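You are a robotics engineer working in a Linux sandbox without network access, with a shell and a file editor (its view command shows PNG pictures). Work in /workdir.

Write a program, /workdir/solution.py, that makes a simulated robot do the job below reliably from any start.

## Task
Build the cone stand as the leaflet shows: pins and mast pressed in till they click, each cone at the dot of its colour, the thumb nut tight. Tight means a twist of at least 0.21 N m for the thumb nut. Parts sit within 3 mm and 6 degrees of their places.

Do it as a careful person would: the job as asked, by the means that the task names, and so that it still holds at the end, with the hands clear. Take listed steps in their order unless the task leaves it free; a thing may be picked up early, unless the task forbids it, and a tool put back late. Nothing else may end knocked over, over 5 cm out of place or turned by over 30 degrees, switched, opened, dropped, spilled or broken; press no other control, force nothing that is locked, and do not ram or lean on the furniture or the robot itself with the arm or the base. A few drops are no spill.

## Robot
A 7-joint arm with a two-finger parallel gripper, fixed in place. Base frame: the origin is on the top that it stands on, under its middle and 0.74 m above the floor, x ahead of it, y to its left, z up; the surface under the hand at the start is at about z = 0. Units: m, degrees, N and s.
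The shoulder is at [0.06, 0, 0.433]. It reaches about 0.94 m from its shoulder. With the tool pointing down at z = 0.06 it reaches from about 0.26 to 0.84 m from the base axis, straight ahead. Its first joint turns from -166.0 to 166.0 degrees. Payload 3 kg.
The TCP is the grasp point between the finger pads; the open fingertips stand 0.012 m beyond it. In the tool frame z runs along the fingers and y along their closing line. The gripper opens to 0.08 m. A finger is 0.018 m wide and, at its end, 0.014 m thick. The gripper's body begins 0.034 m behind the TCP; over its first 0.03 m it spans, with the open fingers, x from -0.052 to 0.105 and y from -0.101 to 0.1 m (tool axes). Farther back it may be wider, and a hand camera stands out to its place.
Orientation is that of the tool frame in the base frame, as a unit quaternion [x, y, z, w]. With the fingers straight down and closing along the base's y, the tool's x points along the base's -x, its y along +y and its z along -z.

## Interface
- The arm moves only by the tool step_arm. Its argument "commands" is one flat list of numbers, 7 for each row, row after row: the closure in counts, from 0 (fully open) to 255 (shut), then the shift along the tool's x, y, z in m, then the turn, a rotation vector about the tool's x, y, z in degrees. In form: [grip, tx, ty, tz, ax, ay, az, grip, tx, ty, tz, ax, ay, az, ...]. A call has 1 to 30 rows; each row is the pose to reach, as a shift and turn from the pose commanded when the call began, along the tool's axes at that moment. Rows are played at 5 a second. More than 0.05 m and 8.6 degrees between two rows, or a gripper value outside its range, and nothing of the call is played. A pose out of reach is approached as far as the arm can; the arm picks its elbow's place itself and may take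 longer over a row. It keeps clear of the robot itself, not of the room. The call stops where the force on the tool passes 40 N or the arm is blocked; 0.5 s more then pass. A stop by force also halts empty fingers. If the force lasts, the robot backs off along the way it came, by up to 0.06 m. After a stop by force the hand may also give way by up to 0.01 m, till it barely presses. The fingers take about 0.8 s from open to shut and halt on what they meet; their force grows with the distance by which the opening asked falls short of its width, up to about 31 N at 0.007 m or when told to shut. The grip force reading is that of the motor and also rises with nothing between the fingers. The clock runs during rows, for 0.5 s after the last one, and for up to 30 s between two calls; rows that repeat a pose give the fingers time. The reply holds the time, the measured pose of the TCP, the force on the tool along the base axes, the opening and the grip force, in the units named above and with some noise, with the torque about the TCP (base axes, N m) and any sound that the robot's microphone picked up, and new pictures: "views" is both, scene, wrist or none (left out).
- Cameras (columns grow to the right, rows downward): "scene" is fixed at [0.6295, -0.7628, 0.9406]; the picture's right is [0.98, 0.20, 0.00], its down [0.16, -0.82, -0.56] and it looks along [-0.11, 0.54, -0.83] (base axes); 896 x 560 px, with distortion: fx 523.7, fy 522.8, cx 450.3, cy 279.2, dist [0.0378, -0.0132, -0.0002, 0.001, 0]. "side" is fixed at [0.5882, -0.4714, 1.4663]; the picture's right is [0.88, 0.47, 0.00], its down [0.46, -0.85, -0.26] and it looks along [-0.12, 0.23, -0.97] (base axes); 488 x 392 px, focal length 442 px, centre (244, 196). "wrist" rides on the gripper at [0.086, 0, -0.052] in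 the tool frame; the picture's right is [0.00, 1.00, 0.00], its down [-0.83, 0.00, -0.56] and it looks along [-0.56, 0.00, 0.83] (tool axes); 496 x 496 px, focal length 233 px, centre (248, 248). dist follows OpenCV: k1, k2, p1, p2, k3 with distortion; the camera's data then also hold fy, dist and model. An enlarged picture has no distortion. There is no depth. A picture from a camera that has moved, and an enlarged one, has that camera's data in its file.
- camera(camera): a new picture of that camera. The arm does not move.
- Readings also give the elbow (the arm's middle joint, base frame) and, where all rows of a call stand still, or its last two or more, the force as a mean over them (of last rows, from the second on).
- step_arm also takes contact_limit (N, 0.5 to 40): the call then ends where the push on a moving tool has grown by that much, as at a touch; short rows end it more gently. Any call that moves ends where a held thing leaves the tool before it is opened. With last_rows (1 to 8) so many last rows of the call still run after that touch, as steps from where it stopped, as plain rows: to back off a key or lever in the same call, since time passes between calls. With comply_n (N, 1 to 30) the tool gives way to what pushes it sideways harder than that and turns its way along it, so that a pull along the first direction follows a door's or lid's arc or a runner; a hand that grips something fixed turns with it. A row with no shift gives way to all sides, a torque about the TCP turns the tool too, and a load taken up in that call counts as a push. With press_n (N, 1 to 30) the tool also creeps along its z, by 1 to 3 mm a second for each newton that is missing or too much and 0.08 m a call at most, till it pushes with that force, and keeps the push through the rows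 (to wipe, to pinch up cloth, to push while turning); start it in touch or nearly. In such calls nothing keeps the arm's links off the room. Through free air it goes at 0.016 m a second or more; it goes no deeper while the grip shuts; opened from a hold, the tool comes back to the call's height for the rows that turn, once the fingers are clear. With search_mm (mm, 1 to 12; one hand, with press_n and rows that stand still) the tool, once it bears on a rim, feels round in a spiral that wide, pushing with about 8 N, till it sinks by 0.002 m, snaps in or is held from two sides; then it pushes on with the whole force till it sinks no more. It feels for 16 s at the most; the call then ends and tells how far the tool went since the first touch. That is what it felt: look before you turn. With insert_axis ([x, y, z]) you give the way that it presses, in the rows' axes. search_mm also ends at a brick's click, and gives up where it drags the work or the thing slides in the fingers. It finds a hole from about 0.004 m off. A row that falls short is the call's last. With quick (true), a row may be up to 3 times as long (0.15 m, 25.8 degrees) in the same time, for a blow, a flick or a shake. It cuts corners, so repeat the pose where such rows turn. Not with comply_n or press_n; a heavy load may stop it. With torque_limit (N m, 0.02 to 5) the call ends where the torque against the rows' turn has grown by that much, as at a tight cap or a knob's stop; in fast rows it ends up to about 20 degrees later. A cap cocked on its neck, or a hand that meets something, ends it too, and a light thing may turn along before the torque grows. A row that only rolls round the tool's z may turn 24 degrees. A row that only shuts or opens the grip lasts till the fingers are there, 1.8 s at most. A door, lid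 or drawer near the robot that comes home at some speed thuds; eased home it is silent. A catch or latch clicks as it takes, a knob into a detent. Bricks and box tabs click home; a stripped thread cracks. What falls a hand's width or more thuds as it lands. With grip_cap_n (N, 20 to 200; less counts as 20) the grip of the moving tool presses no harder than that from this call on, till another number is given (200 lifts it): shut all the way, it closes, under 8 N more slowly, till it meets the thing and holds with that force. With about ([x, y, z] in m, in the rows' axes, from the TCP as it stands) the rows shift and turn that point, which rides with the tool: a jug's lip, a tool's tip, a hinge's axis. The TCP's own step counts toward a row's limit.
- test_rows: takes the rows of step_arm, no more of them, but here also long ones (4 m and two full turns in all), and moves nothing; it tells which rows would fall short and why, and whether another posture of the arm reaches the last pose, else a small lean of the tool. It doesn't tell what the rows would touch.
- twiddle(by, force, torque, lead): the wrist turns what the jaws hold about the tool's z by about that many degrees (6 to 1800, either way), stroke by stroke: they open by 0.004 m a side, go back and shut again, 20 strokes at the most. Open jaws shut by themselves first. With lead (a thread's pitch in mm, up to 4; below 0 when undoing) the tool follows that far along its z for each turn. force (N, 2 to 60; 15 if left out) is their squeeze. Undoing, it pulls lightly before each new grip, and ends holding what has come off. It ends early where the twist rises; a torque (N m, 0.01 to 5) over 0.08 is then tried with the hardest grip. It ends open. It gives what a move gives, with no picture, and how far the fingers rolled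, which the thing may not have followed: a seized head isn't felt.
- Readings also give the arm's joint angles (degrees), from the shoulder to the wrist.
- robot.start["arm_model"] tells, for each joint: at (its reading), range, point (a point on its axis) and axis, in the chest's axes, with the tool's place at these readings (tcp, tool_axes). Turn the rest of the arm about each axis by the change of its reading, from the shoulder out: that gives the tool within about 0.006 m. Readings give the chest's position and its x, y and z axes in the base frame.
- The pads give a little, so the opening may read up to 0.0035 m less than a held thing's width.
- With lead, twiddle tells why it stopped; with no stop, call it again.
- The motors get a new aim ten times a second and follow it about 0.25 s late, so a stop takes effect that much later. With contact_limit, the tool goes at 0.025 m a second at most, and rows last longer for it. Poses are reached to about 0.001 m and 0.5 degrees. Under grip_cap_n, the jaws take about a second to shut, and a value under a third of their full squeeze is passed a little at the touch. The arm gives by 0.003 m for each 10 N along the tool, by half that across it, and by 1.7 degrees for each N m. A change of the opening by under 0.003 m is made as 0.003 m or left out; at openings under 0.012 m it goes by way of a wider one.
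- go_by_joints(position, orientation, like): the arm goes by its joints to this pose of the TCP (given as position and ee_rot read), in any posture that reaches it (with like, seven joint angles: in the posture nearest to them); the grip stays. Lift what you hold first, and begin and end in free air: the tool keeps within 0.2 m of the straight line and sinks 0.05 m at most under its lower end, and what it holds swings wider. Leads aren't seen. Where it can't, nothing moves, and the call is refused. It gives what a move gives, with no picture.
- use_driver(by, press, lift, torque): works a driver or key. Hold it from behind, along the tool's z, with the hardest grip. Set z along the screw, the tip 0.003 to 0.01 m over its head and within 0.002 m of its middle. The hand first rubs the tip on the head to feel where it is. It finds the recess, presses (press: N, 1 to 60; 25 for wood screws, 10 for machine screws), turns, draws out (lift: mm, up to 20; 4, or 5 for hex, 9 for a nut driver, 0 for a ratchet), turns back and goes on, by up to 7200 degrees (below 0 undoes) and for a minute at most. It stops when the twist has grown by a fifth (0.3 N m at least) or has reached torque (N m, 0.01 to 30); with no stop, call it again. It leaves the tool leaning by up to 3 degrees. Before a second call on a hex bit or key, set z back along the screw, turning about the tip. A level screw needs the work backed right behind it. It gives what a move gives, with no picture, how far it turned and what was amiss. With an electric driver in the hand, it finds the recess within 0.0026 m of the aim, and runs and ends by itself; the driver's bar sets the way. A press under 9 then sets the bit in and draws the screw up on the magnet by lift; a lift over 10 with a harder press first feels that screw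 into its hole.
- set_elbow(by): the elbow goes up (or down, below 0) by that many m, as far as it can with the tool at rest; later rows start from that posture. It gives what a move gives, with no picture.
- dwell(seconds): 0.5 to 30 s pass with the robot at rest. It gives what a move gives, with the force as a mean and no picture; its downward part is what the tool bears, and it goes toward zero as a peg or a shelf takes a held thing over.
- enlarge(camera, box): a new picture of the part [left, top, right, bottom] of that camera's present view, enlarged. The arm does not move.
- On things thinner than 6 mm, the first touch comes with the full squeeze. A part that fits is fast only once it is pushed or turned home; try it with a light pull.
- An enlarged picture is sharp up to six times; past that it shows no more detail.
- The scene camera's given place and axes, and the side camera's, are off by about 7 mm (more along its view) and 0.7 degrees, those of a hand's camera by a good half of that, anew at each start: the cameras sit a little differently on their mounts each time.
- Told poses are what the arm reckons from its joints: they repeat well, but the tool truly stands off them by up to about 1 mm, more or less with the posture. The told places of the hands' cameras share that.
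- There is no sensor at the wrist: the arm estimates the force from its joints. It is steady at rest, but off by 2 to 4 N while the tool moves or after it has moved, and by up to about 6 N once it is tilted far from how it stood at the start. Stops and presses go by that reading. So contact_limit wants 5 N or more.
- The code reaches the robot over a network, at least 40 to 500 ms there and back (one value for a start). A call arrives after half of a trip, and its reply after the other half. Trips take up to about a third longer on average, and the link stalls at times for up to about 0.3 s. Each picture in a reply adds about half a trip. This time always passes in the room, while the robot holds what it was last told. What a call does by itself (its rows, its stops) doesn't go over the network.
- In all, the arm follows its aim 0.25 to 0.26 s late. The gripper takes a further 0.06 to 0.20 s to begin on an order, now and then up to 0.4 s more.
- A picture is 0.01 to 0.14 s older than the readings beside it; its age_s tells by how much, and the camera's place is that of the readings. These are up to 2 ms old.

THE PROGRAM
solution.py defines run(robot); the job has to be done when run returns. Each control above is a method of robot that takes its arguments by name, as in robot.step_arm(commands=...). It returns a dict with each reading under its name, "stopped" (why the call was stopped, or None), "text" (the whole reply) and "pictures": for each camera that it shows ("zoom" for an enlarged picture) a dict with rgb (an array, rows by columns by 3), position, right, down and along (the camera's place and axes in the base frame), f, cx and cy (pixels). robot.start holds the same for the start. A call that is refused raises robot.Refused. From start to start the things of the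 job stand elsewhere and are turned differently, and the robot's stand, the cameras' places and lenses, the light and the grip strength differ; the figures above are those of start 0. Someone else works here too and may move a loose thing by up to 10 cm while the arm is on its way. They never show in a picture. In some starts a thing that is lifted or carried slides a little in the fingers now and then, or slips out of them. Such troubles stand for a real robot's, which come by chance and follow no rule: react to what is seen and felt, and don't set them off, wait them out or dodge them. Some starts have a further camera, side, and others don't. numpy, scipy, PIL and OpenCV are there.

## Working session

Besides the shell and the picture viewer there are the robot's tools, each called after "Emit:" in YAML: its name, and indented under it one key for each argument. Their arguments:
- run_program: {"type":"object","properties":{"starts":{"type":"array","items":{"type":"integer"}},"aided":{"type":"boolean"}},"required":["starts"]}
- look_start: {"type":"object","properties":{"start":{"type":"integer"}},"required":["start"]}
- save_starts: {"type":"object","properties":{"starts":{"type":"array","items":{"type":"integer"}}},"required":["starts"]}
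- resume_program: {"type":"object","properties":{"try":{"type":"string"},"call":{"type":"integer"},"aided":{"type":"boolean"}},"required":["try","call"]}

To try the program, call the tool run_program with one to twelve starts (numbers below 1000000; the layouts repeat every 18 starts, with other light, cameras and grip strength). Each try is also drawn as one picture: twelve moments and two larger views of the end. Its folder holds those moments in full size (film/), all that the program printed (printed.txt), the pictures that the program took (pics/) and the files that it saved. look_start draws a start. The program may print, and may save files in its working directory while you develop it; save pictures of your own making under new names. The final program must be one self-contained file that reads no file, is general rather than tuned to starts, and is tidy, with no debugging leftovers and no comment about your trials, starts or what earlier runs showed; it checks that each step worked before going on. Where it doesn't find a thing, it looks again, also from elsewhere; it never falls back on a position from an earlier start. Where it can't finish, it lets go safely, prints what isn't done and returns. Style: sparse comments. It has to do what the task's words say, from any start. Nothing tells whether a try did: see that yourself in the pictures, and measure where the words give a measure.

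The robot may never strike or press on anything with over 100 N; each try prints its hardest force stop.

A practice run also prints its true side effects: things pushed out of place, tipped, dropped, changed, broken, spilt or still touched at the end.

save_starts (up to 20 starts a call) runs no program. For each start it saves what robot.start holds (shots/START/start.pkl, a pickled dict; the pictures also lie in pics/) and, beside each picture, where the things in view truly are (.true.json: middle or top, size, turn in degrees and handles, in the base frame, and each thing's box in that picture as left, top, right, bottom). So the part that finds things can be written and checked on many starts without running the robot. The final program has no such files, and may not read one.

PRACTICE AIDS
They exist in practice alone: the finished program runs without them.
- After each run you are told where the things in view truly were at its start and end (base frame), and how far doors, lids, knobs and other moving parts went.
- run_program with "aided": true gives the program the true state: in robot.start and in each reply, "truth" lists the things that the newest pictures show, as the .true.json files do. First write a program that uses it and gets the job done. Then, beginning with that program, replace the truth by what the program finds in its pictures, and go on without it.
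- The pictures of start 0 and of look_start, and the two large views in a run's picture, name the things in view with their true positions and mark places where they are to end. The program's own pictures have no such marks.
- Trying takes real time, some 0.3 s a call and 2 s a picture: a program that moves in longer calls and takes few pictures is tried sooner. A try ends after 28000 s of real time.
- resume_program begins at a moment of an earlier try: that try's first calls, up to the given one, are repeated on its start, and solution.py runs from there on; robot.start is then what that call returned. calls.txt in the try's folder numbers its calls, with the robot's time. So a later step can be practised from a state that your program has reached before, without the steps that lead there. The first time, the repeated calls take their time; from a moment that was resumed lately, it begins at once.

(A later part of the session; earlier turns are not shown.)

```bash
cd /workdir && cat src/30_shape.py src/40_parts.py
```

```text
# ---------------------------------------------------------------- shapes and their fit to pictures

class Shape:
    """The edges of a thing and the convex lumps that hide them, built up in mm."""

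    def __init__(self, spacing=1.5):
        self.spacing, self.edges, self.flanks, self.lumps = spacing, np.zeros((0, 13)), [], []

    def edge(self, points, tangents, face_a, face_b, crisp):
        columns = np.broadcast_arrays(MM * points, tangents, unit(face_a), unit(face_b))
        self.edges = np.vstack([self.edges, np.column_stack([*columns, [crisp] * len(points)])])
        return self

    def line(self, a, b, face_a=Z, face_b=Z, crisp=True):
        a, b = np.array([a, b], float)
        count = int(np.clip(norm(b - a) / self.spacing, 8, 60))
        return self.edge(np.linspace(a, b, count + 2)[1:-1], unit(b - a), face_a, face_b, crisp)

    def square(self, half, z, y=0, face=Z):
        corners = np.sqrt(2) * half * heading(np.arange(45, 406, 90)) + (0, y, z)
        for a, b in zip(corners, corners[1:]):
            self.line(a, b, face, face)
        return self

    def ring(self, radius, z, x=0, y=0, faces=((0, 1), (0, 1)), crisp=True):
        out = heading(np.linspace(0, 360, int(np.clip(6 * radius / self.spacing, 28, 72)), False))
        return self.edge(radius * out + (x, y, z), np.cross(Z, out),
                         *[side * out + up * Z for side, up in faces], crisp)

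    def block(self, x0, x1, y0, y1, z0, z1, foot=True):
        limits = np.array([[x0, x1], [y0, y1], [z0, z1]], float)
        for axis, one, two in itertools.product(range(3), (0, 1), (0, 1)):
            j, k = (axis + 1) % 3, (axis + 2) % 3
            ends = limits.T.copy()
            ends[:, j], ends[:, k] = limits[j, one], limits[k, two]
            if foot or ends[1, 2] > z0:
                self.line(*ends, np.eye(3)[j] * (2 * one - 1), np.eye(3)[k] * (2 * two - 1), axis != 2)
        self.lumps.append((np.vstack([-np.eye(3), np.eye(3)]), MM * (limits * (-1, 1)).T.ravel()))
        return self

    def lathe(self, profile, crisp=(), x=0, y=0, foot=True):
        """A turned body from (radius, height) pairs; crisp lists the corners that always show."""
        profile = np.array(profile, float)
        faces = [(0, -1)] + [(dz, -dr) for dr, dz in unit(np.diff(profile, axis=0))] + [(0, 1)]
        out, middle = heading(np.arange(0, 360, 15)), MM * np.array([x, y, 0])
        for i in range(0 if foot else 1, len(profile)):
            self.ring(*profile[i], x, y, faces[i:i + 2], i in crisp)
        for (r0, z0), (r1, z1) in zip(MM * profile, MM * profile[1:]):
            slope = (r0 - r1) / (z1 - z0)
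            self.flanks.append((middle, r0, z0, z1, slope))
            self.lumps.append((np.vstack([out + slope * Z, Z, -Z]),
                               np.append(out @ middle + 0.99 * r0 + slope * z0, (z1, -z0))))
        return self

    def outline(self, eye):
        """The points and directions of the edges that show from the eye."""
        points, tangents, face_a, face_b, crisp = np.split(self.edges, (3, 6, 9, 12), 1)
        a, b = (np.sum(face * unit(eye - points), 1) > 0.02 for face in (face_a, face_b))
        shows = np.where(crisp[:, 0] > 0, a | b, a ^ b)
        points, tangents = [points[shows]], [tangents[shows]]
        for middle, r0, z0, z1, slope in self.flanks:
            offset = eye - middle
            cosine = (r0 - slope * (offset[2] - z0)) / max(np.hypot(*offset[:2]), 1e-9)
            length = (z1 - z0) / MM
            count = min(max(length / self.spacing, 8), length / 1.5, 50)
            count = int(count * norm(unit(offset - z1 * Z)[:2]))
            if abs(cosine) < 1 and count:
                rise = np.linspace(0, z1 - z0, count + 2)[1:-1, None]
                for out in heading(azimuth(offset) + np.degrees(np.arccos(cosine)) * np.array([-1, 1])):
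                    points.append(middle + (r0 - slope * rise) * out + (z0 + rise) * Z)
                    tangents.append(np.tile(unit(Z - slope * out), (count, 1)))
        points, tangents = np.vstack(points), np.vstack(tangents)
        shows = abs(np.sum(tangents * unit(eye - points), 1)) < 0.97
        starts = points + 2.5 * MM * unit(eye - points)
        for normals, offsets in self.lumps:
            closing = (eye - starts) @ normals.T + 1e-12
            meets = (offsets - 0.1 * MM - starts @ normals.T) / closing
            enters = np.where(closing < 0, meets, 0).max(1)
            shows &= np.maximum(enters, 0) >= np.where(closing > 0, meets, 1).min(1)
        return points[shows], tangents[shows]


def unhidden(points, eye, solids):
    clear = np.ones(len(points), bool)
    if solids and len(points):
        steps = np.linspace(0.004, min(0.4, 0.8 * norm(eye - points).min()), 60)
        rays = points[:, None] + unit(eye - points)[:, None] * steps[:, None]
        clear = gaps(rays, np.zeros(len(steps)), solids, 2 * MM) > MM
    return clear


def showing(shape, pose, view, hiding=(), margin=3):
    """The shape's edges, in its own frame, that this view can see."""
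    points, tangents = shape.outline(apply(inv(pose), view.eye))
    seen = view.sees(apply(pose, points), margin)
    seen[seen] = unhidden(apply(pose, points[seen]), view.eye, hiding)
    return points[seen], tangents[seen]


def across(view, pose, points, tangents):
    pixels = view.project(apply(pose, points))
    along = unit(view.project(apply(pose, points + 1e-4 * tangents)) - pixels)
    return pixels, along[:, ::-1] * (1, -1)


def contrast(view, pixels, normals, reach):
    """How sharply the colour steps at each whole offset up to reach along the normals."""
    rgb, corner = view.window(pixels, reach + 10)
    patch, offsets = vivid(view.smoothed(rgb, 0.8)), np.arange(-reach - 4, reach + 5)[:, None]
    strip = 0
    for side in (-2, -1, 0, 1, 2):
        at = (pixels + side * normals[:, ::-1] * (1, -1))[:, None] + offsets * normals[:, None]
        strip += cv2.remap(patch, (at - corner).astype(np.float32), None,
                           cv2.INTER_LINEAR, borderMode=cv2.BORDER_REPLICATE) / 5
    slope = strip[:, 2:] - strip[:, :-2]
    return norm(slope[:, 3:-3]), norm(slope[:, 6:] + slope[:, :-6]) / 2


def presence(sharp, broad):
    step = np.maximum(sharp - broad, 0) ** 2
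    return step / (step + 0.25 ** 2)


def nearest_edges(view, pixels, normals, reaches):
    reach = int(np.ceil(reaches.max()))
    sharp, broad = contrast(view, pixels, normals, reach + 1)
    offsets = np.arange(-reach, reach + 1)
    away = abs(offsets) / reaches[:, None]
    before, here, after = sharp[:, :-2], sharp[:, 1:-1], sharp[:, 2:]
    strength = presence(sharp, broad)[:, 1:-1] * ((here >= before) & (here > after) & (away <= 1))
    at = np.arange(len(pixels)), np.argmax(strength * here ** 0.3 / (1 + 2 * away ** 2), 1)
    fine = 0.5 * (after[at] - before[at]) / np.maximum(2 * here[at] - before[at] - after[at], 1e-6)
    return offsets[at[1]] + np.clip(fine, -0.5, 0.5), strength[at]


def agreement(shape, poses, view, hiding=(), tolerance=1.0, samples=160):
    """For poses that lie near each other, the share of the shape's edges that the view shows."""
    middle = poses[len(poses) // 2]
    points, tangents = showing(shape, middle, view, hiding)
    if len(points) < 12:
        return np.zeros(len(poses))
    pick = np.linspace(0, len(points) - 1, min(samples, len(points))).astype(int)
    points, tangents = points[pick], tangents[pick]
    pixels = view.project(points @ np.swapaxes(rot(poses), 1, 2) + pos(poses)[:, None])
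    rgb, corner = view.window(pixels, 8 + tolerance)
    products = crispness(view.smoothed(rgb))
    bins = np.rint(azimuth(across(view, middle, points, tangents)[1]) / 15).astype(int) % 12
    spread = np.ones((2 * int(tolerance) + 1,) * 2, np.uint8)
    total = np.zeros(len(poses))
    for k in np.unique(bins):
        response = cv2.dilate(edginess(products, np.radians(15 * k)), spread)
        total += lookup(response, pixels[:, bins == k] - corner).sum(1)
    return total / len(points)


def search(shape, pose, views, ranges, pivot=None, hiding=()):
    """The best of a grid of poses; ranges gives (span, step) for each freedom that is searched."""
    pivot = frame(pos(pose)) if pivot is None else pivot
    axes = [np.arange(-round(ranges[i][0] / ranges[i][1]), round(ranges[i][0] / ranges[i][1]) + 1)
            * ranges[i][1] if i in ranges else [0] for i in range(6)]
    poses = pivot @ twist(np.stack(np.meshgrid(*axes), -1).reshape(-1, 6)) @ inv(pivot) @ pose
    step = MM * max(ranges[i][1] for i in ranges if i < 3)
    scores = sum(agreement(shape, poses, view, hiding,
                           0.4 * step * view.f / max(view.depth(pos(pose)), 0.05)) for view in views)
    return poses[scores.argmax()]


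def fit(shape, pose, views, slack, pivot=None, hiding=(), reaches=(8, 5, 3, 2)):
    """Draws the shape onto the edges in the views. Slack is how far (mm, degrees) each freedom
    may plausibly be off. Returns the pose and the share of its edges that were found."""
    pivot = frame(pos(pose)) if pivot is None else pivot
    slack, first, state, score = np.array(slack, float), pose, np.zeros(6), 0.0

    def posed(v):
        return pivot @ twist(v * slack) @ inv(pivot) @ first

    for reach in reaches:
        matches = [m for m in (match(shape, pose, view, reach, hiding) for view in views) if m]
        if not matches:
            return first, 0.0
        strength = np.concatenate([m.strength for m in matches])
        nudges = 1e-2 / np.maximum(slack, 1e-2)
        for _ in range(2):
            errors = np.array([np.concatenate([m.errors(t) for m in matches])
                               for t in posed(state + np.vstack([np.zeros(6), np.diag(nudges)]))])
            jac, step = (errors[1:] - errors[0]).T / nudges, np.zeros(6)
            for _ in range(4):
                weights = strength / (1 + ((errors[0] + jac @ step) / (0.35 * reach)) ** 2) ** 2
                weights = weights * 60 / max(strength.sum(), 30)
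                step = -np.linalg.solve(jac.T @ (weights[:, None] * jac) + np.eye(6),
                                        jac.T @ (weights * errors[0]) + state)
            state = state + step
        pose = posed(state)
        score = float(np.mean(strength * np.exp(-((errors[0] + jac @ step) / 1.5) ** 4)))
    return pose, score


class Match:
    """Points of a shape's edges and the lines in a view on which they were found."""

    def __init__(self, view, points, found, normals, strength):
        self.view, self.points, self.found = view, points, found
        self.normals, self.strength = normals, strength

    def errors(self, pose):
        return np.sum((self.view.project(apply(pose, self.points)) - self.found) * self.normals, 1)


def match(shape, pose, view, reach, hiding=()):
    points, tangents = showing(shape, pose, view, hiding)
    if len(points) < 12:
        return None
    pixels, normals = across(view, pose, points, tangents)
    depths = view.depth(apply(pose, points))
    reaches = np.maximum(np.rint(reach * depths.min() / depths), 2)
    offsets, strength = nearest_edges(view, pixels, normals, reaches)
    return Match(view, points, pixels + offsets[:, None] * normals, normals, strength)


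# ---------------------------------------------------------------- the parts of the kit, in mm

BOSSES, BOSS_Y, DOT_Y, SOCKET_Y = (-117, -39, 39, 117), -12, -50, 40
RACK_HOLES = (-45, -85, -125, -165)
THREADS = ('yellow', 'green', 'red', 'blue')


class Kind:
    """What a part looks like. It is sought by its colour in its sections at the given levels;
    period is the turn after which it looks the same again, 0 for a round part."""

    def __init__(self, name, colour, shape, solids, levels, period=0):
        self.name, self.colour, self.shape, self.solids = name, colour, shape, solids
        self.levels, self.period = MM * np.array(levels), period
        self.points = np.vstack([solid.points() for solid in solids])
        self.middle = self.points.mean(0)
        self.radius, self.height = norm(self.points[:, :2]).max(), self.points[:, 2].max()


class Thing:
    def __init__(self, kind, pose):
        self.kind, self.pose = kind, pose
        self.mounted = self.lost = False

    @property
    def solids(self):
        return [solid.moved(self.pose) for solid in self.kind.solids]

    @property
    def points(self):
        return apply(self.pose, self.kind.points)


def solids_of(things):
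    return [solid for thing in things for solid in thing.solids]


def base_shape():
    shape = Shape().block(-160, 160, -60, 60, 0, 9, foot=False)
    shape.block(-13, 13, SOCKET_Y - 13, SOCKET_Y + 13, 10, 38, foot=False)
    shape.square(8.77, 38, SOCKET_Y).square(7.21, 36.5, SOCKET_Y)
    for x in BOSSES:
        shape.lathe([(16, 10), (16, 26)], (1,), x, BOSS_Y, foot=False)
        shape.ring(5.64, 26, x, BOSS_Y).ring(4.08, 24.5, x, BOSS_Y).ring(6.9, 10.15, x, DOT_Y)
    return shape


def with_pin(shape, x=0, z=0):
    return shape.lathe([(2.7, z), (4, z + 1.5), (4, z + 98.5), (2.7, z + 100)], (3,), x)


def with_mast(shape, z=0):
    shape.block(-7, 7, -7, 7, z, z + 180).block(-5, 5, -5, 5, z + 180, z + 199.5, foot=False)
    return shape.lathe([(3, z + 199.5), (3, z + 217.4), (1.9, z + 219)], (2,), foot=False)


def rack_shape(filled):
    shape = Shape(3).block(-195, 25, -28, 28, 0, 35, foot=False)
    for x in RACK_HOLES * filled:
        with_pin(shape, x, 5)
    return with_mast(shape, 5) if filled else shape


def guide_shape():
    shape = Shape().block(-12, 12, -12, 12, 0, 20).square(5.2, 18.5)
    shape.block(-8, 8, -45, -11, 0, 9).block(-130, 130, -60, -44, 0, 9)
    for x in BOSSES:
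        shape.ring(2.8, 9, x, -52)
    return shape


def cone_shape():
    shape = Shape().lathe([(24.6, 4.8), (27, 7.8), (22.4, 99), (19.5, 103)])
    return shape.lathe([(10, 103), (10, 110)], (0, 1)).ring(6.9, 110)


def leaflet_shape():
    shape, corners = Shape(), [(-212, 0, 4), (212, 0, 4), (212, 163, 249), (-212, 163, 249)]
    for a, b in zip(corners, np.roll(corners, 1, 0)):
        shape.line(a, b)
    return shape


BASE = Kind('base', 'pale', base_shape(),
            [box(-160, 160, -60, 60, 0, 10), box(-13, 13, SOCKET_Y - 13, SOCKET_Y + 13, 10, 38)]
            + [post(16, 10, 26, x, BOSS_Y) for x in BOSSES], [8], 360)
LEAFLET = Kind('leaflet', 'pale', leaflet_shape(),
               [box(-213, 213, 0, 12, 0, 300).moved(frame(-2 * MM * Y, turn(X, -33.6))),
                box(-213, 213, 160, 205, 0, 235), box(-213, 213, 80, 160, 0, 115)], [10], 360)
RACK = Kind('rack', 'steel', rack_shape(False), [box(-195, 25, -28, 28, 0, 35)], [], 360)
FULL_RACK = Kind('rack with the pins and the mast', 'steel', rack_shape(True),
                 RACK.solids + [post(5, 35, 224)] + [post(4, 35, 105, x) for x in RACK_HOLES],
                 [45, 60, 75, 90, 100, 210], 360)
PIN = Kind('pin', 'steel', with_pin(Shape(5)), [post(4, 0, 100)], [40, 55, 70, 85, 95])
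MAST = Kind('mast', 'steel', with_mast(Shape(8)),
            [box(-7, 7, -7, 7, 0, 180), box(-5, 5, -5, 5, 180, 199.5), post(3, 199.5, 219)],
            [50, 80, 110, 140, 170], 90)
SEAT = Kind('seat', 'pale',
            Shape().lathe([(28, 0), (28, 4)], (1,)).lathe([(15, 4), (15, 18), (9, 28)], (2,), foot=False)
            .ring(4.35, 28), [post(28, 0, 4), post(15, 4, 20), post(12, 20, 28)], [3])
CONES = [Kind(f'{colour} cone', colour, cone_shape(),
              [post(27, 0, 50), post(24.8, 50, 103), post(10, 103, 110)], [15, 55, 90])
         for colour in THREADS]
GUIDE = Kind('thread guide', 'black', guide_shape(),
             [box(-12, 12, -12, 12, 0, 20), box(-8, 8, -44, -12, 0, 9), box(-130, 130, -60, -44, 0, 9)],
             [6], 360)
WASHER = Kind('washer', 'orange', Shape().lathe([(11, 0), (11, 8)], (1,)).ring(4.2, 8),
              [post(11, 0, 8)], [4])
NUT = Kind('thumb nut', 'brass', Shape().lathe([(13.7, 4), (13.7, 14)], (1,)).ring(3.15, 13.5),
           [post(8.5, 0, 4), post(14, 4, 14)], [9])
```

```bash
cd /workdir && cat src/45_find.py
```

```text
# ---------------------------------------------------------------- finding things

SURE = 0.52


class Patch:
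    """A rectangle on the bench."""

    def __init__(self, pose, half):
        self.pose, self.half = pose, np.asarray(half, float)

    def cells(self, size, level=0.0):
        x, y = np.meshgrid(*(size * np.arange(-n, n + 1) for n in (self.half / size).astype(int)))
        return apply(self.pose, np.stack([x, y, np.full_like(x, level)], -1))


def find_bench(views):
    """The wooden top; its y points away from the robot, to the wall."""
    cells = Patch(np.eye(4), (1.3, 1.3)).cells(0.01)
    wood = np.any([(lookup(v.coloured('wood'), v.project(cells)) > 0) & v.sees(cells) for v in views], 0)
    labels = ndimage.label(ndimage.binary_opening(wood, iterations=2))[0]
    wood = (labels > 0) & (np.bincount(labels.ravel())[labels] > 300)
    if not wood.any():
        raise Trouble('the bench is not in view')
    middle, sides, yaw = cv2.minAreaRect(cells[wood][:, :2].astype(np.float32))
    yaw += 90 * (sides[0] < sides[1])
    yaw += 180 * (heading(yaw + 90)[:2] @ middle < 0)
    return Patch(upright(*middle, 0, yaw), (max(sides) / 2, min(sides) / 2))


def find_wall(views, patch, known):
    """The wall, which stands just behind the line where the wood ends."""
    strip = Patch(patch.pose @ frame(patch.half[1] * Y), (patch.half[0] - 0.05, 0.1))
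    cells = strip.cells(2 * MM).reshape(-1, 3)
    local = apply(inv(strip.pose), cells)
    votes = -0.004 * np.sign(local[:, 1])
    for view in views:
        wood = (view.coloured('wood') - 0.3) * ~view.covered(known)
        votes += view.sees(cells) * lookup(wood, view.project(cells))
    lines = []
    for yaw in np.arange(-4, 4.1, 0.2):
        sums, edges = np.histogram(local @ heading(yaw + 90), 160, (-0.16, 0.16), weights=votes)
        lines.append((sums.cumsum().max(), edges[sums.cumsum().argmax() + 1], yaw))
    _, y, yaw = max(lines)
    return box(-2000, 2000, 12, 2000, 0, 2000).moved(strip.pose @ upright(0, y, 0, yaw))


def guesses(kind, views, patch, known, count):
    """The poses on the patch at which the views show most of a part's colour."""
    size = np.clip(kind.radius / 60, 2 * MM, 4 * MM)
    band = np.clip(kind.radius / 2, 6 * MM, 15 * MM)
    cells = patch.cells(size)
    shown, seen = np.zeros((2, len(kind.levels)) + cells.shape[:2], np.float32)
    for view in views:
        colour, free = view.coloured(kind.colour), ~view.covered(known)
        for i, level in enumerate(kind.levels):
            pixels = view.project(cells + level * Z)
            sees = view.sees(cells + level * Z) & lookup(free, pixels)
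            shown[i] += sees * lookup(colour, pixels)
            seen[i] += sees
    charts = shown / (seen + 0.1)
    found = []
    for yaw in np.arange(0, kind.period or 1, 3.0):
        merit = 0
        for level, chart in zip(kind.levels, charts):
            around = Patch(upright(0, 0, 0, -yaw), [kind.radius + band] * 2).cells(size, level)
            solids = kind.solids[:1] if kind is LEAFLET else kind.solids
            away = np.min([solid.distance(around) for solid in solids], 0)
            inside, rim = away < MM, (away > band / 3) & (away < band)
            merit = merit + cv2.filter2D(chart, -1, inside / inside.sum() - 0.8 * rim / rim.sum(),
                                         borderType=cv2.BORDER_CONSTANT) / len(charts)
        peaks = (merit > 0.08) & (merit == cv2.dilate(merit, np.ones((9, 9))))
        found += [(m, x, y, yaw + yaw_of(patch.pose)) for m, (x, y, _) in zip(merit[peaks], cells[peaks])]
    best = []
    for _, x, y, yaw in sorted(found, reverse=True):
        if len(best) < count and all(np.hypot(x - a, y - b) > 0.02 or abs(wrap(yaw - c)) > 12
                                     for a, b, c in best):
            best.append((x, y, yaw))
    return [upright(x, y, 0, yaw) for x, y, yaw in best]


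def settle(kind, pose, views, hiding, span=8):
    """Fits a part that rests within span mm of the pose."""
    ranges = {0: (span, span / 6), 1: (span, span / 6)}
    if kind.period or tilt_of(pose) > 30:
        ranges[5] = (span / 2.5, span / 12)
    pose = search(kind.shape, pose, views, ranges, hiding=hiding)
    slack = (3, 3, 0, 0, 0, 2 * (5 in ranges))
    return fit(kind.shape, pose, views, slack, hiding=hiding, reaches=(5, 3, 2))


def find(kind, views, patch, known, count=1):
    """The poses of up to count parts of a kind, the surest first."""
    poses = guesses(kind, views, patch, known, count + (7 if kind.period else 4))
    if kind is LEAFLET:
        poses = [search(kind.shape, pose, views, {0: (60, 3), 1: (9, 3), 5: (3, 0.75)}, hiding=known)
                 for pose in poses]
    tried = [settle(kind, pose, views, known) for pose in poses]
    found = []
    for pose, score in sorted(tried, key=lambda result: -result[1]):
        if score > SURE and all(norm(pos(pose) - pos(other)) > kind.radius for other in found):
            found.append(pose)
    return found[:count]


def strange_edges(view, others, tolerance):
    """For twelve directions, the edges in the view that the other things do not account for."""
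    known = np.uint8(view.hand)
    for thing in others:
        points, tangents = showing(thing.kind.shape, thing.pose, view)
        ends = [view.project(apply(thing.pose, points + way * MM * tangents)) for way in (-3, 3)]
        cv2.polylines(known, np.stack(ends, 1).astype(np.int32), False, 1, 5)
    products, spread = crispness(view.smoothed(view.rgb)), np.ones((2 * tolerance + 1,) * 2)
    return np.array([cv2.dilate(np.uint8(255 * edginess(products, angle)) * (1 - known), spread)
                     for angle in np.radians(np.arange(0, 180, 15))])


def attitudes(kind):
    """The ways in which a part may rest: upright, on its side, or propped on something."""
    step = np.degrees(4 * MM / norm(kind.points - kind.middle).max())
    props = min(2.5 * step, 12) * np.arange(-3, 4)
    tilts = [0, *(props + (128 if kind is SEAT else 91))]
    if kind.height < kind.radius + MM:
        tilts += [*props[4:], 180]
    for tilt in tilts:
        count = 360 / step * (1 if kind is GUIDE else np.sin(np.radians(tilt))) + 6 * bool(kind.period)
        yield from turn(Z, np.linspace(0, 360, int(count) + 1, False)) @ turn(X, tilt)


def find_fallen(kind, views, patch, others):
    """The pose of a part that has come to rest on the patch in any way, or None."""
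    size, known = 2.5 * MM, solids_of(others) + ROBOT_STAND[:1]
    cells = patch.cells(size)
    ground, likely = np.zeros(cells.shape[:2]), np.zeros(cells.shape[:2], bool)
    for solid in known[:-1]:
        top = solid.corners()[:, 2].max()
        ground = np.maximum(ground, top * (solid.distance(cells + pos(solid.pose) * Z) < 0))
    colours = [~v.coloured('wood') if kind.colour == 'steel' else v.coloured(kind.colour) for v in views]
    for rise in np.arange(4, 50, 4) * MM:
        at = cells + (ground + rise)[..., None] * Z
        likely |= sum(v.sees(at) & lookup(c, v.project(at)) for v, c in zip(views, colours)) >= 3
    edges = [strange_edges(v, others, int(v.f / norm(v.eye - pos(patch.pose)) * 1.4 * MM)) for v in views]
    tried = []
    for attitude in attitudes(kind):
        anywhere = kind.colour == 'steel' and attitude[2, 2] > 0.99
        spots = np.argwhere((likely | anywhere) & (ground < 0.04))
        around = (kind.points - kind.middle) @ attitude.T
        under = around[np.argsort(around[:, 2])[:len(around) // 2]]
        tile_of = spots // 40 @ (1000, 1)
        for rows in (spots[tile_of == tile] for tile in np.unique(tile_of)):
            heights = np.max(lookup(ground, rows[:, None, ::-1] + under[:, :2] / size) - under[:, 2], 1)
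            poses = frame(cells[tuple(rows.T)] + heights[:, None] * Z - attitude @ kind.middle, attitude)
            merit = sum(evidence(kind.shape, poses, *pair) for pair in zip(views, edges))
            tried.append((merit.max(), poses[merit.argmax()].copy()))
    tried.sort(key=lambda result: -result[0])
    fits = [settle_freely(kind, pose, views, known) for _, pose in tried[:12]]
    for pose, score in sorted(fits, key=lambda result: -result[1]):
        points = apply(pose, kind.points)
        if score > SURE and abs(gaps(points[None], 0 * points[:, 0], known + [TOP])) < 4 * MM:
            return pose
    return None


def evidence(shape, poses, view, edges):
    """How much speaks for each of the poses, which differ only in place."""
    middle = poses[len(poses) // 2]
    points, tangents = shape.outline(apply(inv(middle), view.eye))
    pick = np.linspace(0, len(points) - 1, 40).astype(int)
    normals = across(view, middle, points[pick], tangents[pick])[1]
    pixels = view.project(pos(poses)[:, None] + points[pick] @ rot(middle).T)
    cols, rows = np.moveaxis(np.clip(np.rint(pixels), 0, view.size - 1).astype(int), 2, 0)
    return edges[np.rint(azimuth(normals) / 15).astype(int) % 12, rows, cols].mean(1)


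def settle_freely(kind, pose, views, hiding):
    middle = frame(kind.middle)
    step = np.degrees(1.5 * MM / norm(kind.points - kind.middle).max())
    ranges = {0: (3, 1.5), 1: (3, 1.5), 2: (6, 1.5), 3: (3 * step, step), 4: (2 * step, step)}
    pose = search(kind.shape, pose, views, ranges, pose @ middle, hiding)
    return fit(kind.shape, pose, views, (3, 3, 3, 6, 6, 6), pose @ middle, hiding, (6, 4, 3, 2))


def between_fingers(kind, pose, tool, view, hiding):
    """Fits a held part; between the pads it can only have slid and turned in their plane."""
    per_mm = min(np.degrees(MM / norm(apply(pose, kind.points) - pos(tool)).max()), 1.2)
    first = fit(kind.shape, pose, [view], (0.2, 0.3, 0.3, 0.2, 0.15 * per_mm, 1), tool, hiding)
    if first[1] > 0.85:
        return first
    sunk = frame(-12 * MM * rot(tool)[2] * (1, 0, 1)) @ inv(tool) @ pose
    others = []
    for tilt in np.arange(-24, 25, 6):
        guess = search(kind.shape, tool @ frame(rot=turn(Y, tilt)) @ sunk, [view],
                       {0: (14, 1), 2: (20, 1.5), 4: (3, 1.2 * per_mm)}, tool, hiding)
        others.append(fit(kind.shape, guess, [view], (2, 0.4, 2, 0.5, 2, 2), tool, hiding))

    def merit(result):
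        return result[1] - 0.005 * min(angle_between(rot(result[0])[:, 2], rot(pose)[:, 2]), 10)

    best = max(others, key=merit)
    return best if merit(best) > first[1] + 0.08 else first


def sightings(views, base):
    """The edges of the base in each view that shows it well, were the camera ever so far off."""
    matches = []
    for view in views:
        pose = search(BASE.shape, base, [view], {0: (15, 3), 1: (15, 3), 5: (4, 1)})
        pose, score = fit(BASE.shape, pose, [view], (5, 5, 8, 0.5, 0.5, 2))
        found = match(BASE.shape, pose, view, 2)
        if score > 0.55 and found and len(found.points) > 200:
            matches.append(found)
    return matches


def calibrate(views, bases):
    """The correction of the hand camera's mount that makes the views agree about the base."""
    base, matches = max(((base, sightings(views, base)) for base in bases),
                        key=lambda pair: sum(found.strength.sum() for found in pair[1]))
    if not matches:
        return None
    spread = np.array([10, 10, 0, 0, 0, 3] + [4, 4, 5, 0.4, 0.4, 0.4]
                      + [0.3, 0.3, 0.3, 0.03, 0.03, 0.03] * len(matches))

    def errors(state):
        moved, correction, *wobbles = twist((state * spread).reshape(-1, 6))
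        for found, wobble in zip(matches, wobbles):
            found.view.pose = found.view.told @ correction @ wobble
        misses = np.concatenate([found.errors(base @ moved) * found.strength for found in matches])
        return np.concatenate([0.5 * np.sign(misses) * np.sqrt(np.log1p(misses ** 2)), state])

    correction = twist((least_squares(errors, 0 * spread).x * spread)[6:12])
    for view in views:
        view.pose = view.told @ correction
    return correction
```

```bash
cd /workdir && cat src/50_arm.py src/60_bench.py
```

```text
# ---------------------------------------------------------------- moving

OPEN = 0.08


class Arm:
    """The robot's controls in terms of poses, with its latest readings."""

    def __init__(self, robot):
        self.robot = robot
        self.correction, self.gain, self.sounds = np.eye(4), np.zeros(3), ''
        self.read(robot.start)
        self.aim, self.asked = self.tool, self.opening

    def read(self, reply):
        self.reply = reply
        self.tool = frame(reply['position'], Rotation.from_quat(reply['ee_rot']).as_matrix())
        self.joints = np.array(reply['joint angles'], float)
        self.opening = reply['opening']
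        self.sounds += str(reply.get('heard', ''))
        self.force = np.array(reply.get('mean force', reply['wrist_force']), float)

    def call(self, control, **arguments):
        try:
            self.read(getattr(self.robot, control)(**arguments))
        except self.robot.Refused as refusal:
            raise Trouble(f'{control} was refused: {refusal}') from None
        return self.reply['stopped']

    def play(self, poses, **options):
        """Plays the poses as rows; returns why it was stopped, if it was."""
        closure = float(np.clip(255 * (1 - self.asked / OPEN), 0, 255))
        for first in range(0, len(poses), 30):
            batch = np.array(poses[first:first + 30])
            steps = inv(self.aim) @ batch
            rows = np.column_stack([np.full(len(batch), closure), pos(steps), rotvec(rot(steps))])
            stopped = self.call('step_arm', commands=rows.ravel().tolist(), **options)
            if not stopped and norm(pos(self.tool) - pos(batch[-1])) > 14 * MM:
                stopped = 'the arm fell short'
            self.aim = self.tool if stopped or 'out of reach' in self.reply['text'] else batch[-1]
            if stopped:
                return stopped
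        return None

    def line(self, *goals, step=0.03, rest=1, **options):
        poses = [self.aim]
        for goal in goals:
            way = inv(poses[-1]) @ goal
            count = int(max(norm(pos(way)) / step, norm(rotvec(rot(way))) / 7)) + 1
            poses += list(between(poses[-1], goal, np.arange(1, count + 1) / count))
        return self.play(poses[1:] + poses[-1:] * rest, **options)

    def move_by(self, shift, **options):
        return self.line(shifted(self.aim, shift), **options)

    def grip(self, opening, **options):
        self.asked = opening
        self.play([self.aim] * 2, **options)

    def jump(self, joints, halvings=3):
        """Goes to a posture, in shorter legs if the robot finds no way."""
        goal = link_frames(joints)[7]
        try:
            stopped = self.call('go_by_joints', position=pos(goal).tolist(), like=joints.tolist(),
                                orientation=Rotation.from_matrix(rot(goal)).as_quat().tolist())
        except Trouble:
            if halvings:
                self.jump((self.joints + joints) / 2, halvings - 1)
                return self.jump(joints, halvings - 1)
            stopped = self.line(goal)
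        self.aim = self.tool if stopped else goal
        if stopped:
            raise Trouble(f'the arm was stopped on its way: {stopped}')

    def view(self, picture):
        hand = [solid.moved(self.tool) for solid in hand_outline(self.opening)]
        return View(picture, self.correction, self.gain, hand)

    def look(self):
        return self.view(self.robot.camera(camera='wrist')['pictures']['wrist'])

    def enlarged(self, left, top, side):
        corners = [int(left), int(top), int(left + side), int(top + side)]
        return self.robot.enlarge(camera='wrist', box=corners)['pictures']['zoom']

    def close_up(self, points, margin=8 * MM):
        """An enlarged picture that just takes in the points."""
        lens = self.robot.start['pictures']['wrist']
        width = lens['rgb'].shape[1]
        local = apply(inv(self.tool @ CAMERA_MOUNT @ self.correction), points)
        pixels = (lens['cx'], lens['cy']) + lens['f'] * local[:, :2] / np.maximum(local[:, 2:], 0.01)
        rim = lens['f'] * margin / np.maximum(local[:, 2:], 0.05)
        low, high = np.clip([(pixels - rim).min(0), (pixels + rim).max(0)], 0, width)
        least = max(width / 6, lens['f'] * 0.09 / max(local[:, 2].mean(), 0.05))
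        side = int(min(max((high - low).max(), least), width))
        return self.view(self.enlarged(*np.clip((low + high - side) // 2, 0, width - side), side))

    def panorama(self):
        """A sharp picture of all that lies ahead of the fingers, put together from six."""
        wide = self.look().rgb
        side = wide.shape[1] // 3
        tiles = [[self.enlarged(col * side, row * side, side) for col in range(3)] for row in range(2)]

        def evened(row, col):
            rgb, same = tiles[row][col]['rgb'], wide[row * side:, col * side:][:side, :side]
            return np.clip(np.rint(rgb * (same.mean((0, 1)) / rgb.mean((0, 1)))), 0, 255)

        whole = np.vstack([np.hstack([evened(row, col) for col in range(3)]) for row in range(2)])
        return self.view({**tiles[0][0], 'rgb': whole})


def looking_at(target, eye, yaw, above_centre=18):
    """Tool poses that put the camera at the eye, with the target ahead of the fingers."""
    along = unit(target - eye)
    right = unit(np.cross(heading(yaw), along))
    along = np.broadcast_to(along, right.shape)
    axes = np.stack([right, np.cross(along, right), along], -1) @ turn(X, -above_centre)
    return frame(eye, axes) @ inv(CAMERA_MOUNT)


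def hand_clearance(tools, solids, opening, load=None):
    balls = [PALM_BALLS] + ([] if opening is None else [finger_balls(opening)])
    if load is not None:
        balls.append(np.column_stack([load, np.zeros(len(load))]))
    return gaps(*placed_balls(tools, np.vstack(balls)), solids + ROBOT_STAND + ROBOT_TRUNK)


def clearance(joints, solids, opening, load=None):
    """How far each posture keeps the arm, the hand and its load from the solids."""
    valid, joints = ~np.isnan(joints).any(1), np.nan_to_num(joints)
    centres, radii = arm_balls(joints)
    least = np.minimum(hand_clearance(link_frames(joints)[7], solids, opening, load),
                       gaps(centres, radii + 8 * MM, solids + ROBOT_STAND))
    return np.where(valid, least, -1.0)


class Router:
    """Finds postures that lead from start to goal in free air; room gives their clearance."""

    def __init__(self, start, goal, room, margin):
        self.ends, self.room, self.margin = np.array([start, goal]), room, margin
        self.end_tools, end_room = link_frames(self.ends)[7], room(self.ends)
        self.end_margins = np.minimum(0.6 * end_room, end_room - 2 * MM)

    def is_free(self, a, b):
        path = np.linspace(a, b, int(abs(b - a).max() / 1.5) + 4)
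        tools = link_frames(path)[7]
        places = pos(tools)
        off_line = norm(places - np.linspace(places[0], places[-1], len(path))).max()
        if off_line > 0.15 or places[:, 2].min() < places[[0, -1], 2].min() - 0.03:
            return False
        apart = np.maximum(norm(places[:, None] - pos(self.end_tools)) - 0.08, 0)
        turned = abs(rot(tools)[:, None] - rot(self.end_tools)).max((2, 3))
        needed = np.minimum((self.end_margins + 0.1 * apart + 0.015 * turned).min(1), self.margin)
        return all(np.all(self.room(path[::every]) >= needed[::every]) for every in (7, 1))

    def rises(self, end):
        q, tool = self.ends[end], self.end_tools[end]
        out = azimuth(pos(tool) - SHOULDER)
        shifts = [up * Z + aside for up in (0.04, 0.09, 0.16, 0.24, 0.34)
                  for aside in (0, *0.1 * heading(out + np.arange(0, 360, 90)))]
        raised = follow(np.tile(q, (len(shifts), 1)), shifted(tool, np.array(shifts)), 8)
        raised = raised[self.room(raised) > self.margin]
        ways = [[q]] + [[q, other] for other in raised if self.is_free(q, other)]
        ready = np.array([out, -10, 0, 125, 0, 65, q[6]])
        return ways + [way + [ready] for way in ways if self.is_free(way[-1], ready)][:1]

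    def plain(self):
        """Straight there, or over the top."""
        if self.is_free(*self.ends):
            return [self.ends[1]]
        pairs = itertools.product(self.rises(0), self.rises(1))
        for up, down in sorted(pairs, key=lambda pair: effort(pair[0] + pair[1][::-1])):
            legs = np.linspace(up[-1], down[-1], int(abs(up[-1] - down[-1])[:4].max() / 60) + 2)
            if all(self.is_free(a, b) for a, b in zip(legs, legs[1:])):
                return up[1:] + list(legs[1:-1]) + down[::-1]
        return None

    def winding(self):
        """Grows a tree of postures from each end till the two meet."""
        low = np.maximum(self.ends.min(0) - 35, JOINT_LOW + 3)
        high = np.minimum(self.ends.max(0) + 35, JOINT_HIGH - 3)
        trees = [self.rises(0), self.rises(1)]
        for i, aim in enumerate(np.random.default_rng(0).uniform(low, high, (200, 7))):
            tips = [None, None]
            for end in (i % 2, 1 - i % 2):
                tip = min(trees[end], key=lambda way: effort([way[-1], aim]))
                for q in np.linspace(tip[-1], aim, int(abs(aim - tip[-1]).max() / 15) + 2)[1:]:
                    if not self.is_free(tip[-1], q):
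                        break
                    tip = tip + [q]
                    trees[end].append(tip)
                tips[end], aim = tip, tip[-1]
            if np.allclose(tips[0][-1], tips[1][-1]):
                return self.shortened(tips[0] + tips[1][-2::-1])
        return None

    def shortened(self, way):
        if len(way) < 2:
            return []
        far = next((i for i in range(len(way) - 1, 1, -1) if self.is_free(way[0], way[i])), 1)
        return [way[far]] + self.shortened(way[far:])


def effort(stops):
    return np.sum(norm(np.diff(stops, axis=0) * (1, 1, 0.5, 1, 0.4, 0.4, 0.2)) + 10)



# ---------------------------------------------------------------- keeping track of the bench

KIT = [(BASE, 1), *[(cone, 1) for cone in CONES], (LEAFLET, 1), (GUIDE, 1), (SEAT, 4),
       (FULL_RACK, 1), (WASHER, 1), (NUT, 1)]
# Spots to look at, as shares of the bench's half length and half width.
ROUNDS = [[(-0.53, 0.2), (-0.32, -0.45), (0.08, 0.2), (0.48, -0.2)],
          [(0.6, 0.15), (0.25, -0.55), (-0.2, 0.5), (-0.7, 0.55)],
          [(-0.45, -0.1), (-0.05, -0.2), (0.3, 0.3), (0.65, -0.5)]]


class Bench:
    """What stands where, and the arm's ways among it."""

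    def __init__(self, arm):
        self.arm, self.things, self.fixed = arm, [], []
        self.patch = self.held = self.in_hand = None

    def all(self, kind):
        return [thing for thing in self.things if thing.kind is kind]

    def solids(self, *without):
        return self.fixed + solids_of(thing for thing in self.things
                                      if not thing.lost and thing not in (self.held, *without))

    def hiding(self, *without):
        carried = [] if self.held in (None, *without) else self.carried().solids
        return self.solids(*without) + ROBOT_STAND[:1] + carried

    def carried(self):
        self.held.pose = self.arm.tool @ self.in_hand
        return self.held

    def room(self, joints):
        load = apply(self.in_hand, self.held.kind.points) if self.held else None
        return clearance(joints, self.solids() + [TOP], self.arm.opening, load)

    def way(self, start, goal):
        wide, narrow = (Router(start, goal, self.room, margin * MM) for margin in (30, 14))
        return wide.plain() or narrow.plain() or narrow.winding()

    def travel(self, joints):
        stops = self.way(self.arm.joints, joints)
        if stops is None:
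            raise Trouble('there is no free way for the arm')
        for stop in stops:
            self.arm.jump(stop)
        self.arm.play([self.arm.aim])

    def look_at(self, target, height, slant=(0, 0, 0)):
        """Takes the camera to an easy place about that high over the target."""
        steps = np.linspace(-0.25, 0.25, 11)
        options = np.array(list(itertools.product(steps, steps, [0], range(-60, 61, 20))))
        tools = looking_at(target, target + height * Z + slant + options[:, :3],
                           azimuth(target - SHOULDER) + options[:, 3])
        joints, cost = easy_posture(tools)
        cost += 20 * norm(options[:, :2]) + abs(options[:, 3]) / 50
        cost[(self.room(joints) < 0.05) | (norm((pos(tools) - SHOULDER)[:, :2]) < 0.3)] = np.inf
        if np.isinf(cost.min()):
            raise Trouble('there is no place to look from')
        self.travel(joints[cost.argmin()])

    def spot(self, share):
        return apply(self.patch.pose, (*(share * self.patch.half), 0))

    def survey(self):
        arm = self.arm
        arm.move_by(Z * max(0.42 - pos(arm.tool)[2], 0))
        pictures = [reply['pictures']['scene'] for reply in (arm.robot.start, arm.robot.camera(camera='scene'))]
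        self.patch = find_bench([View(picture, gain=View(picture).balance()) for picture in pictures])
        length, width = self.patch.half / MM
        self.fixed = [box(-2000, 2000, width - 10, 2000, 0, 2000).moved(self.patch.pose),
                      box(-length, length, -width, width, 0, 255).moved(self.patch.pose)]
        views = []
        for shares in ROUNDS:
            for share in shares:
                self.look_at(self.spot(share), 0.5)
                views.append(arm.panorama())
            missing = self.take_stock(views)
            if not missing:
                self.fixed = [find_wall(views, self.patch, solids_of(self.things))]
                return views
        raise Trouble(f'the {missing.name} was not found')

    def take_stock(self, views):
        """Finds the kit in the views; returns the first kind that falls short."""
        arm = self.arm
        arm.gain = np.median([view.balance() for view in views], 0)
        for view in views:
            view.gain = arm.gain
        self.things = []
        correction = calibrate(views, guesses(BASE, views, self.patch, ROBOT_STAND[:1], 4))
        if correction is None:
            return BASE
        arm.correction = correction
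        for kind, count in KIT:
            patch = Patch(self.patch.pose, self.patch.half - 0.07 * (kind is LEAFLET))
            poses = find(kind, views, patch, ROBOT_STAND[:1] + solids_of(self.things), count)
            if len(poses) < count:
                return kind
            self.things += [Thing(kind, pose) for pose in poses]
        rack, = self.all(FULL_RACK)
        rack.kind = RACK
        self.things += [Thing(kind, rack.pose @ frame((x * MM, 0, 5 * MM)))
                        for kind, x in [(MAST, 0)] + [(PIN, x) for x in RACK_HOLES]]
        return None

    def refine_camera(self, views):
        """Adds near views of the base from all round to those that the camera is set by."""
        base, = self.all(BASE)
        target, views = pos(base.pose), list(views)
        for yaw in (60, -20, -100, -180):
            yaws = azimuth(target - SHOULDER) + yaw + np.repeat([0, -20, 20], 3)
            heights = np.tile([0.3, 0.36, 0.42], 3)[:, None]
            joints, cost = easy_posture(looking_at(target, target + heights * (Z - 0.35 * heading(yaws)), yaws))
            usable = np.flatnonzero((cost < 5) & (self.room(joints) > 0.03))
            if len(usable):
                self.travel(joints[usable[0]])
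                views.append(self.arm.panorama())
        correction = calibrate(views, [base.pose])
        if correction is not None:
            self.arm.correction = correction
        base.pose = settle(BASE, base.pose, views, self.hiding(base), 4)[0]
        return views

    def dot_colours(self, views):
        base, = self.all(BASE)
        dots = apply(base.pose, [(x * MM, DOT_Y * MM, 10 * MM) for x in BOSSES])
        votes = {colour: sum(view.sees(dots) * lookup(view.coloured(colour), view.project(dots))
                             for view in views) for colour in THREADS}
        order = max(itertools.permutations(THREADS),
                    key=lambda colours: sum(votes[colour][i] for i, colour in enumerate(colours)))
        if sum(votes[colour][i] > 0 for i, colour in enumerate(order)) < 3:
            raise Trouble('the colours of the dots cannot be read')
        return order

    def shift(self, thing, pose):
        for rider in self.things:
            if rider.mounted and thing.kind is BASE:
                rider.pose = pose @ inv(thing.pose) @ rider.pose
        thing.pose, thing.lost = pose, False

    def refit(self, thing, span=8, detail=None):
        """Looks at a thing from where the hand is; says whether it is still there."""
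        views = [self.arm.close_up(thing.points, (span + 4) * MM)]
        if detail is not None:
            views.append(self.arm.close_up([detail], 0.05))
        pose, score = settle(thing.kind, thing.pose, views, self.hiding(thing), span)
        if score > SURE:
            self.shift(thing, pose)
        return score > SURE

    def glance(self):
        """Finds again whatever in view has left its place; says whether all was as known."""
        view, strays = self.arm.look(), []
        for thing in self.things:
            if thing.kind.colour == 'steel' or thing.kind is LEAFLET or thing.mounted or thing is self.held:
                continue
            points = np.vstack([0.6 * solid.points() + 0.4 * pos(solid.pose) for solid in thing.solids])
            seen = view.sees(points, 4) & unhidden(points, view.eye, self.hiding(thing) + ROBOT_TRUNK)
            if seen.mean() > 0.5 and lookup(view.coloured(thing.kind.colour), view.project(points[seen])).mean() < 0.5:
                strays.append(thing)
        strays = [thing for thing in strays if not self.refit(thing)]
        for thing in strays:
            self.seek(thing)
        return not strays

    def seek(self, thing):
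        """Looks for a thing round its last place, then all over the bench."""
        last = pos(thing.pose) * (1, 1, 0)
        rounds = [[(last, 0.42, 0.1 * heading(yaw)) for yaw in (0, 120, 240)]]
        rounds += [[(self.spot(share), 0.5) for share in shares] for shares in ROUNDS]
        views = []
        for stations in rounds:
            for station in stations:
                self.look_at(*station)
                views.append(self.arm.panorama())
            poses = find(thing.kind, views, self.patch, self.solids(thing) + ROBOT_STAND[:1])
            if poses:
                return self.shift(thing, poses[0])
        raise Trouble(f'the {thing.kind.name} is nowhere to be seen')

    def check_hold(self):
        """Measures how the held thing sits between the fingers; says whether it sat still."""
        thing, tool = self.carried(), self.arm.tool
        before = thing.points
        for margin in (15 * MM, 40 * MM):
            view = self.arm.close_up(before, margin)
            pose, score = between_fingers(thing.kind, thing.pose, tool, view, self.hiding(thing))
            if score > SURE:
                self.in_hand = inv(tool) @ pose
                return norm(self.carried().points - before).max() < 2.5 * MM
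        raise Trouble('it does not show between the fingers')
```

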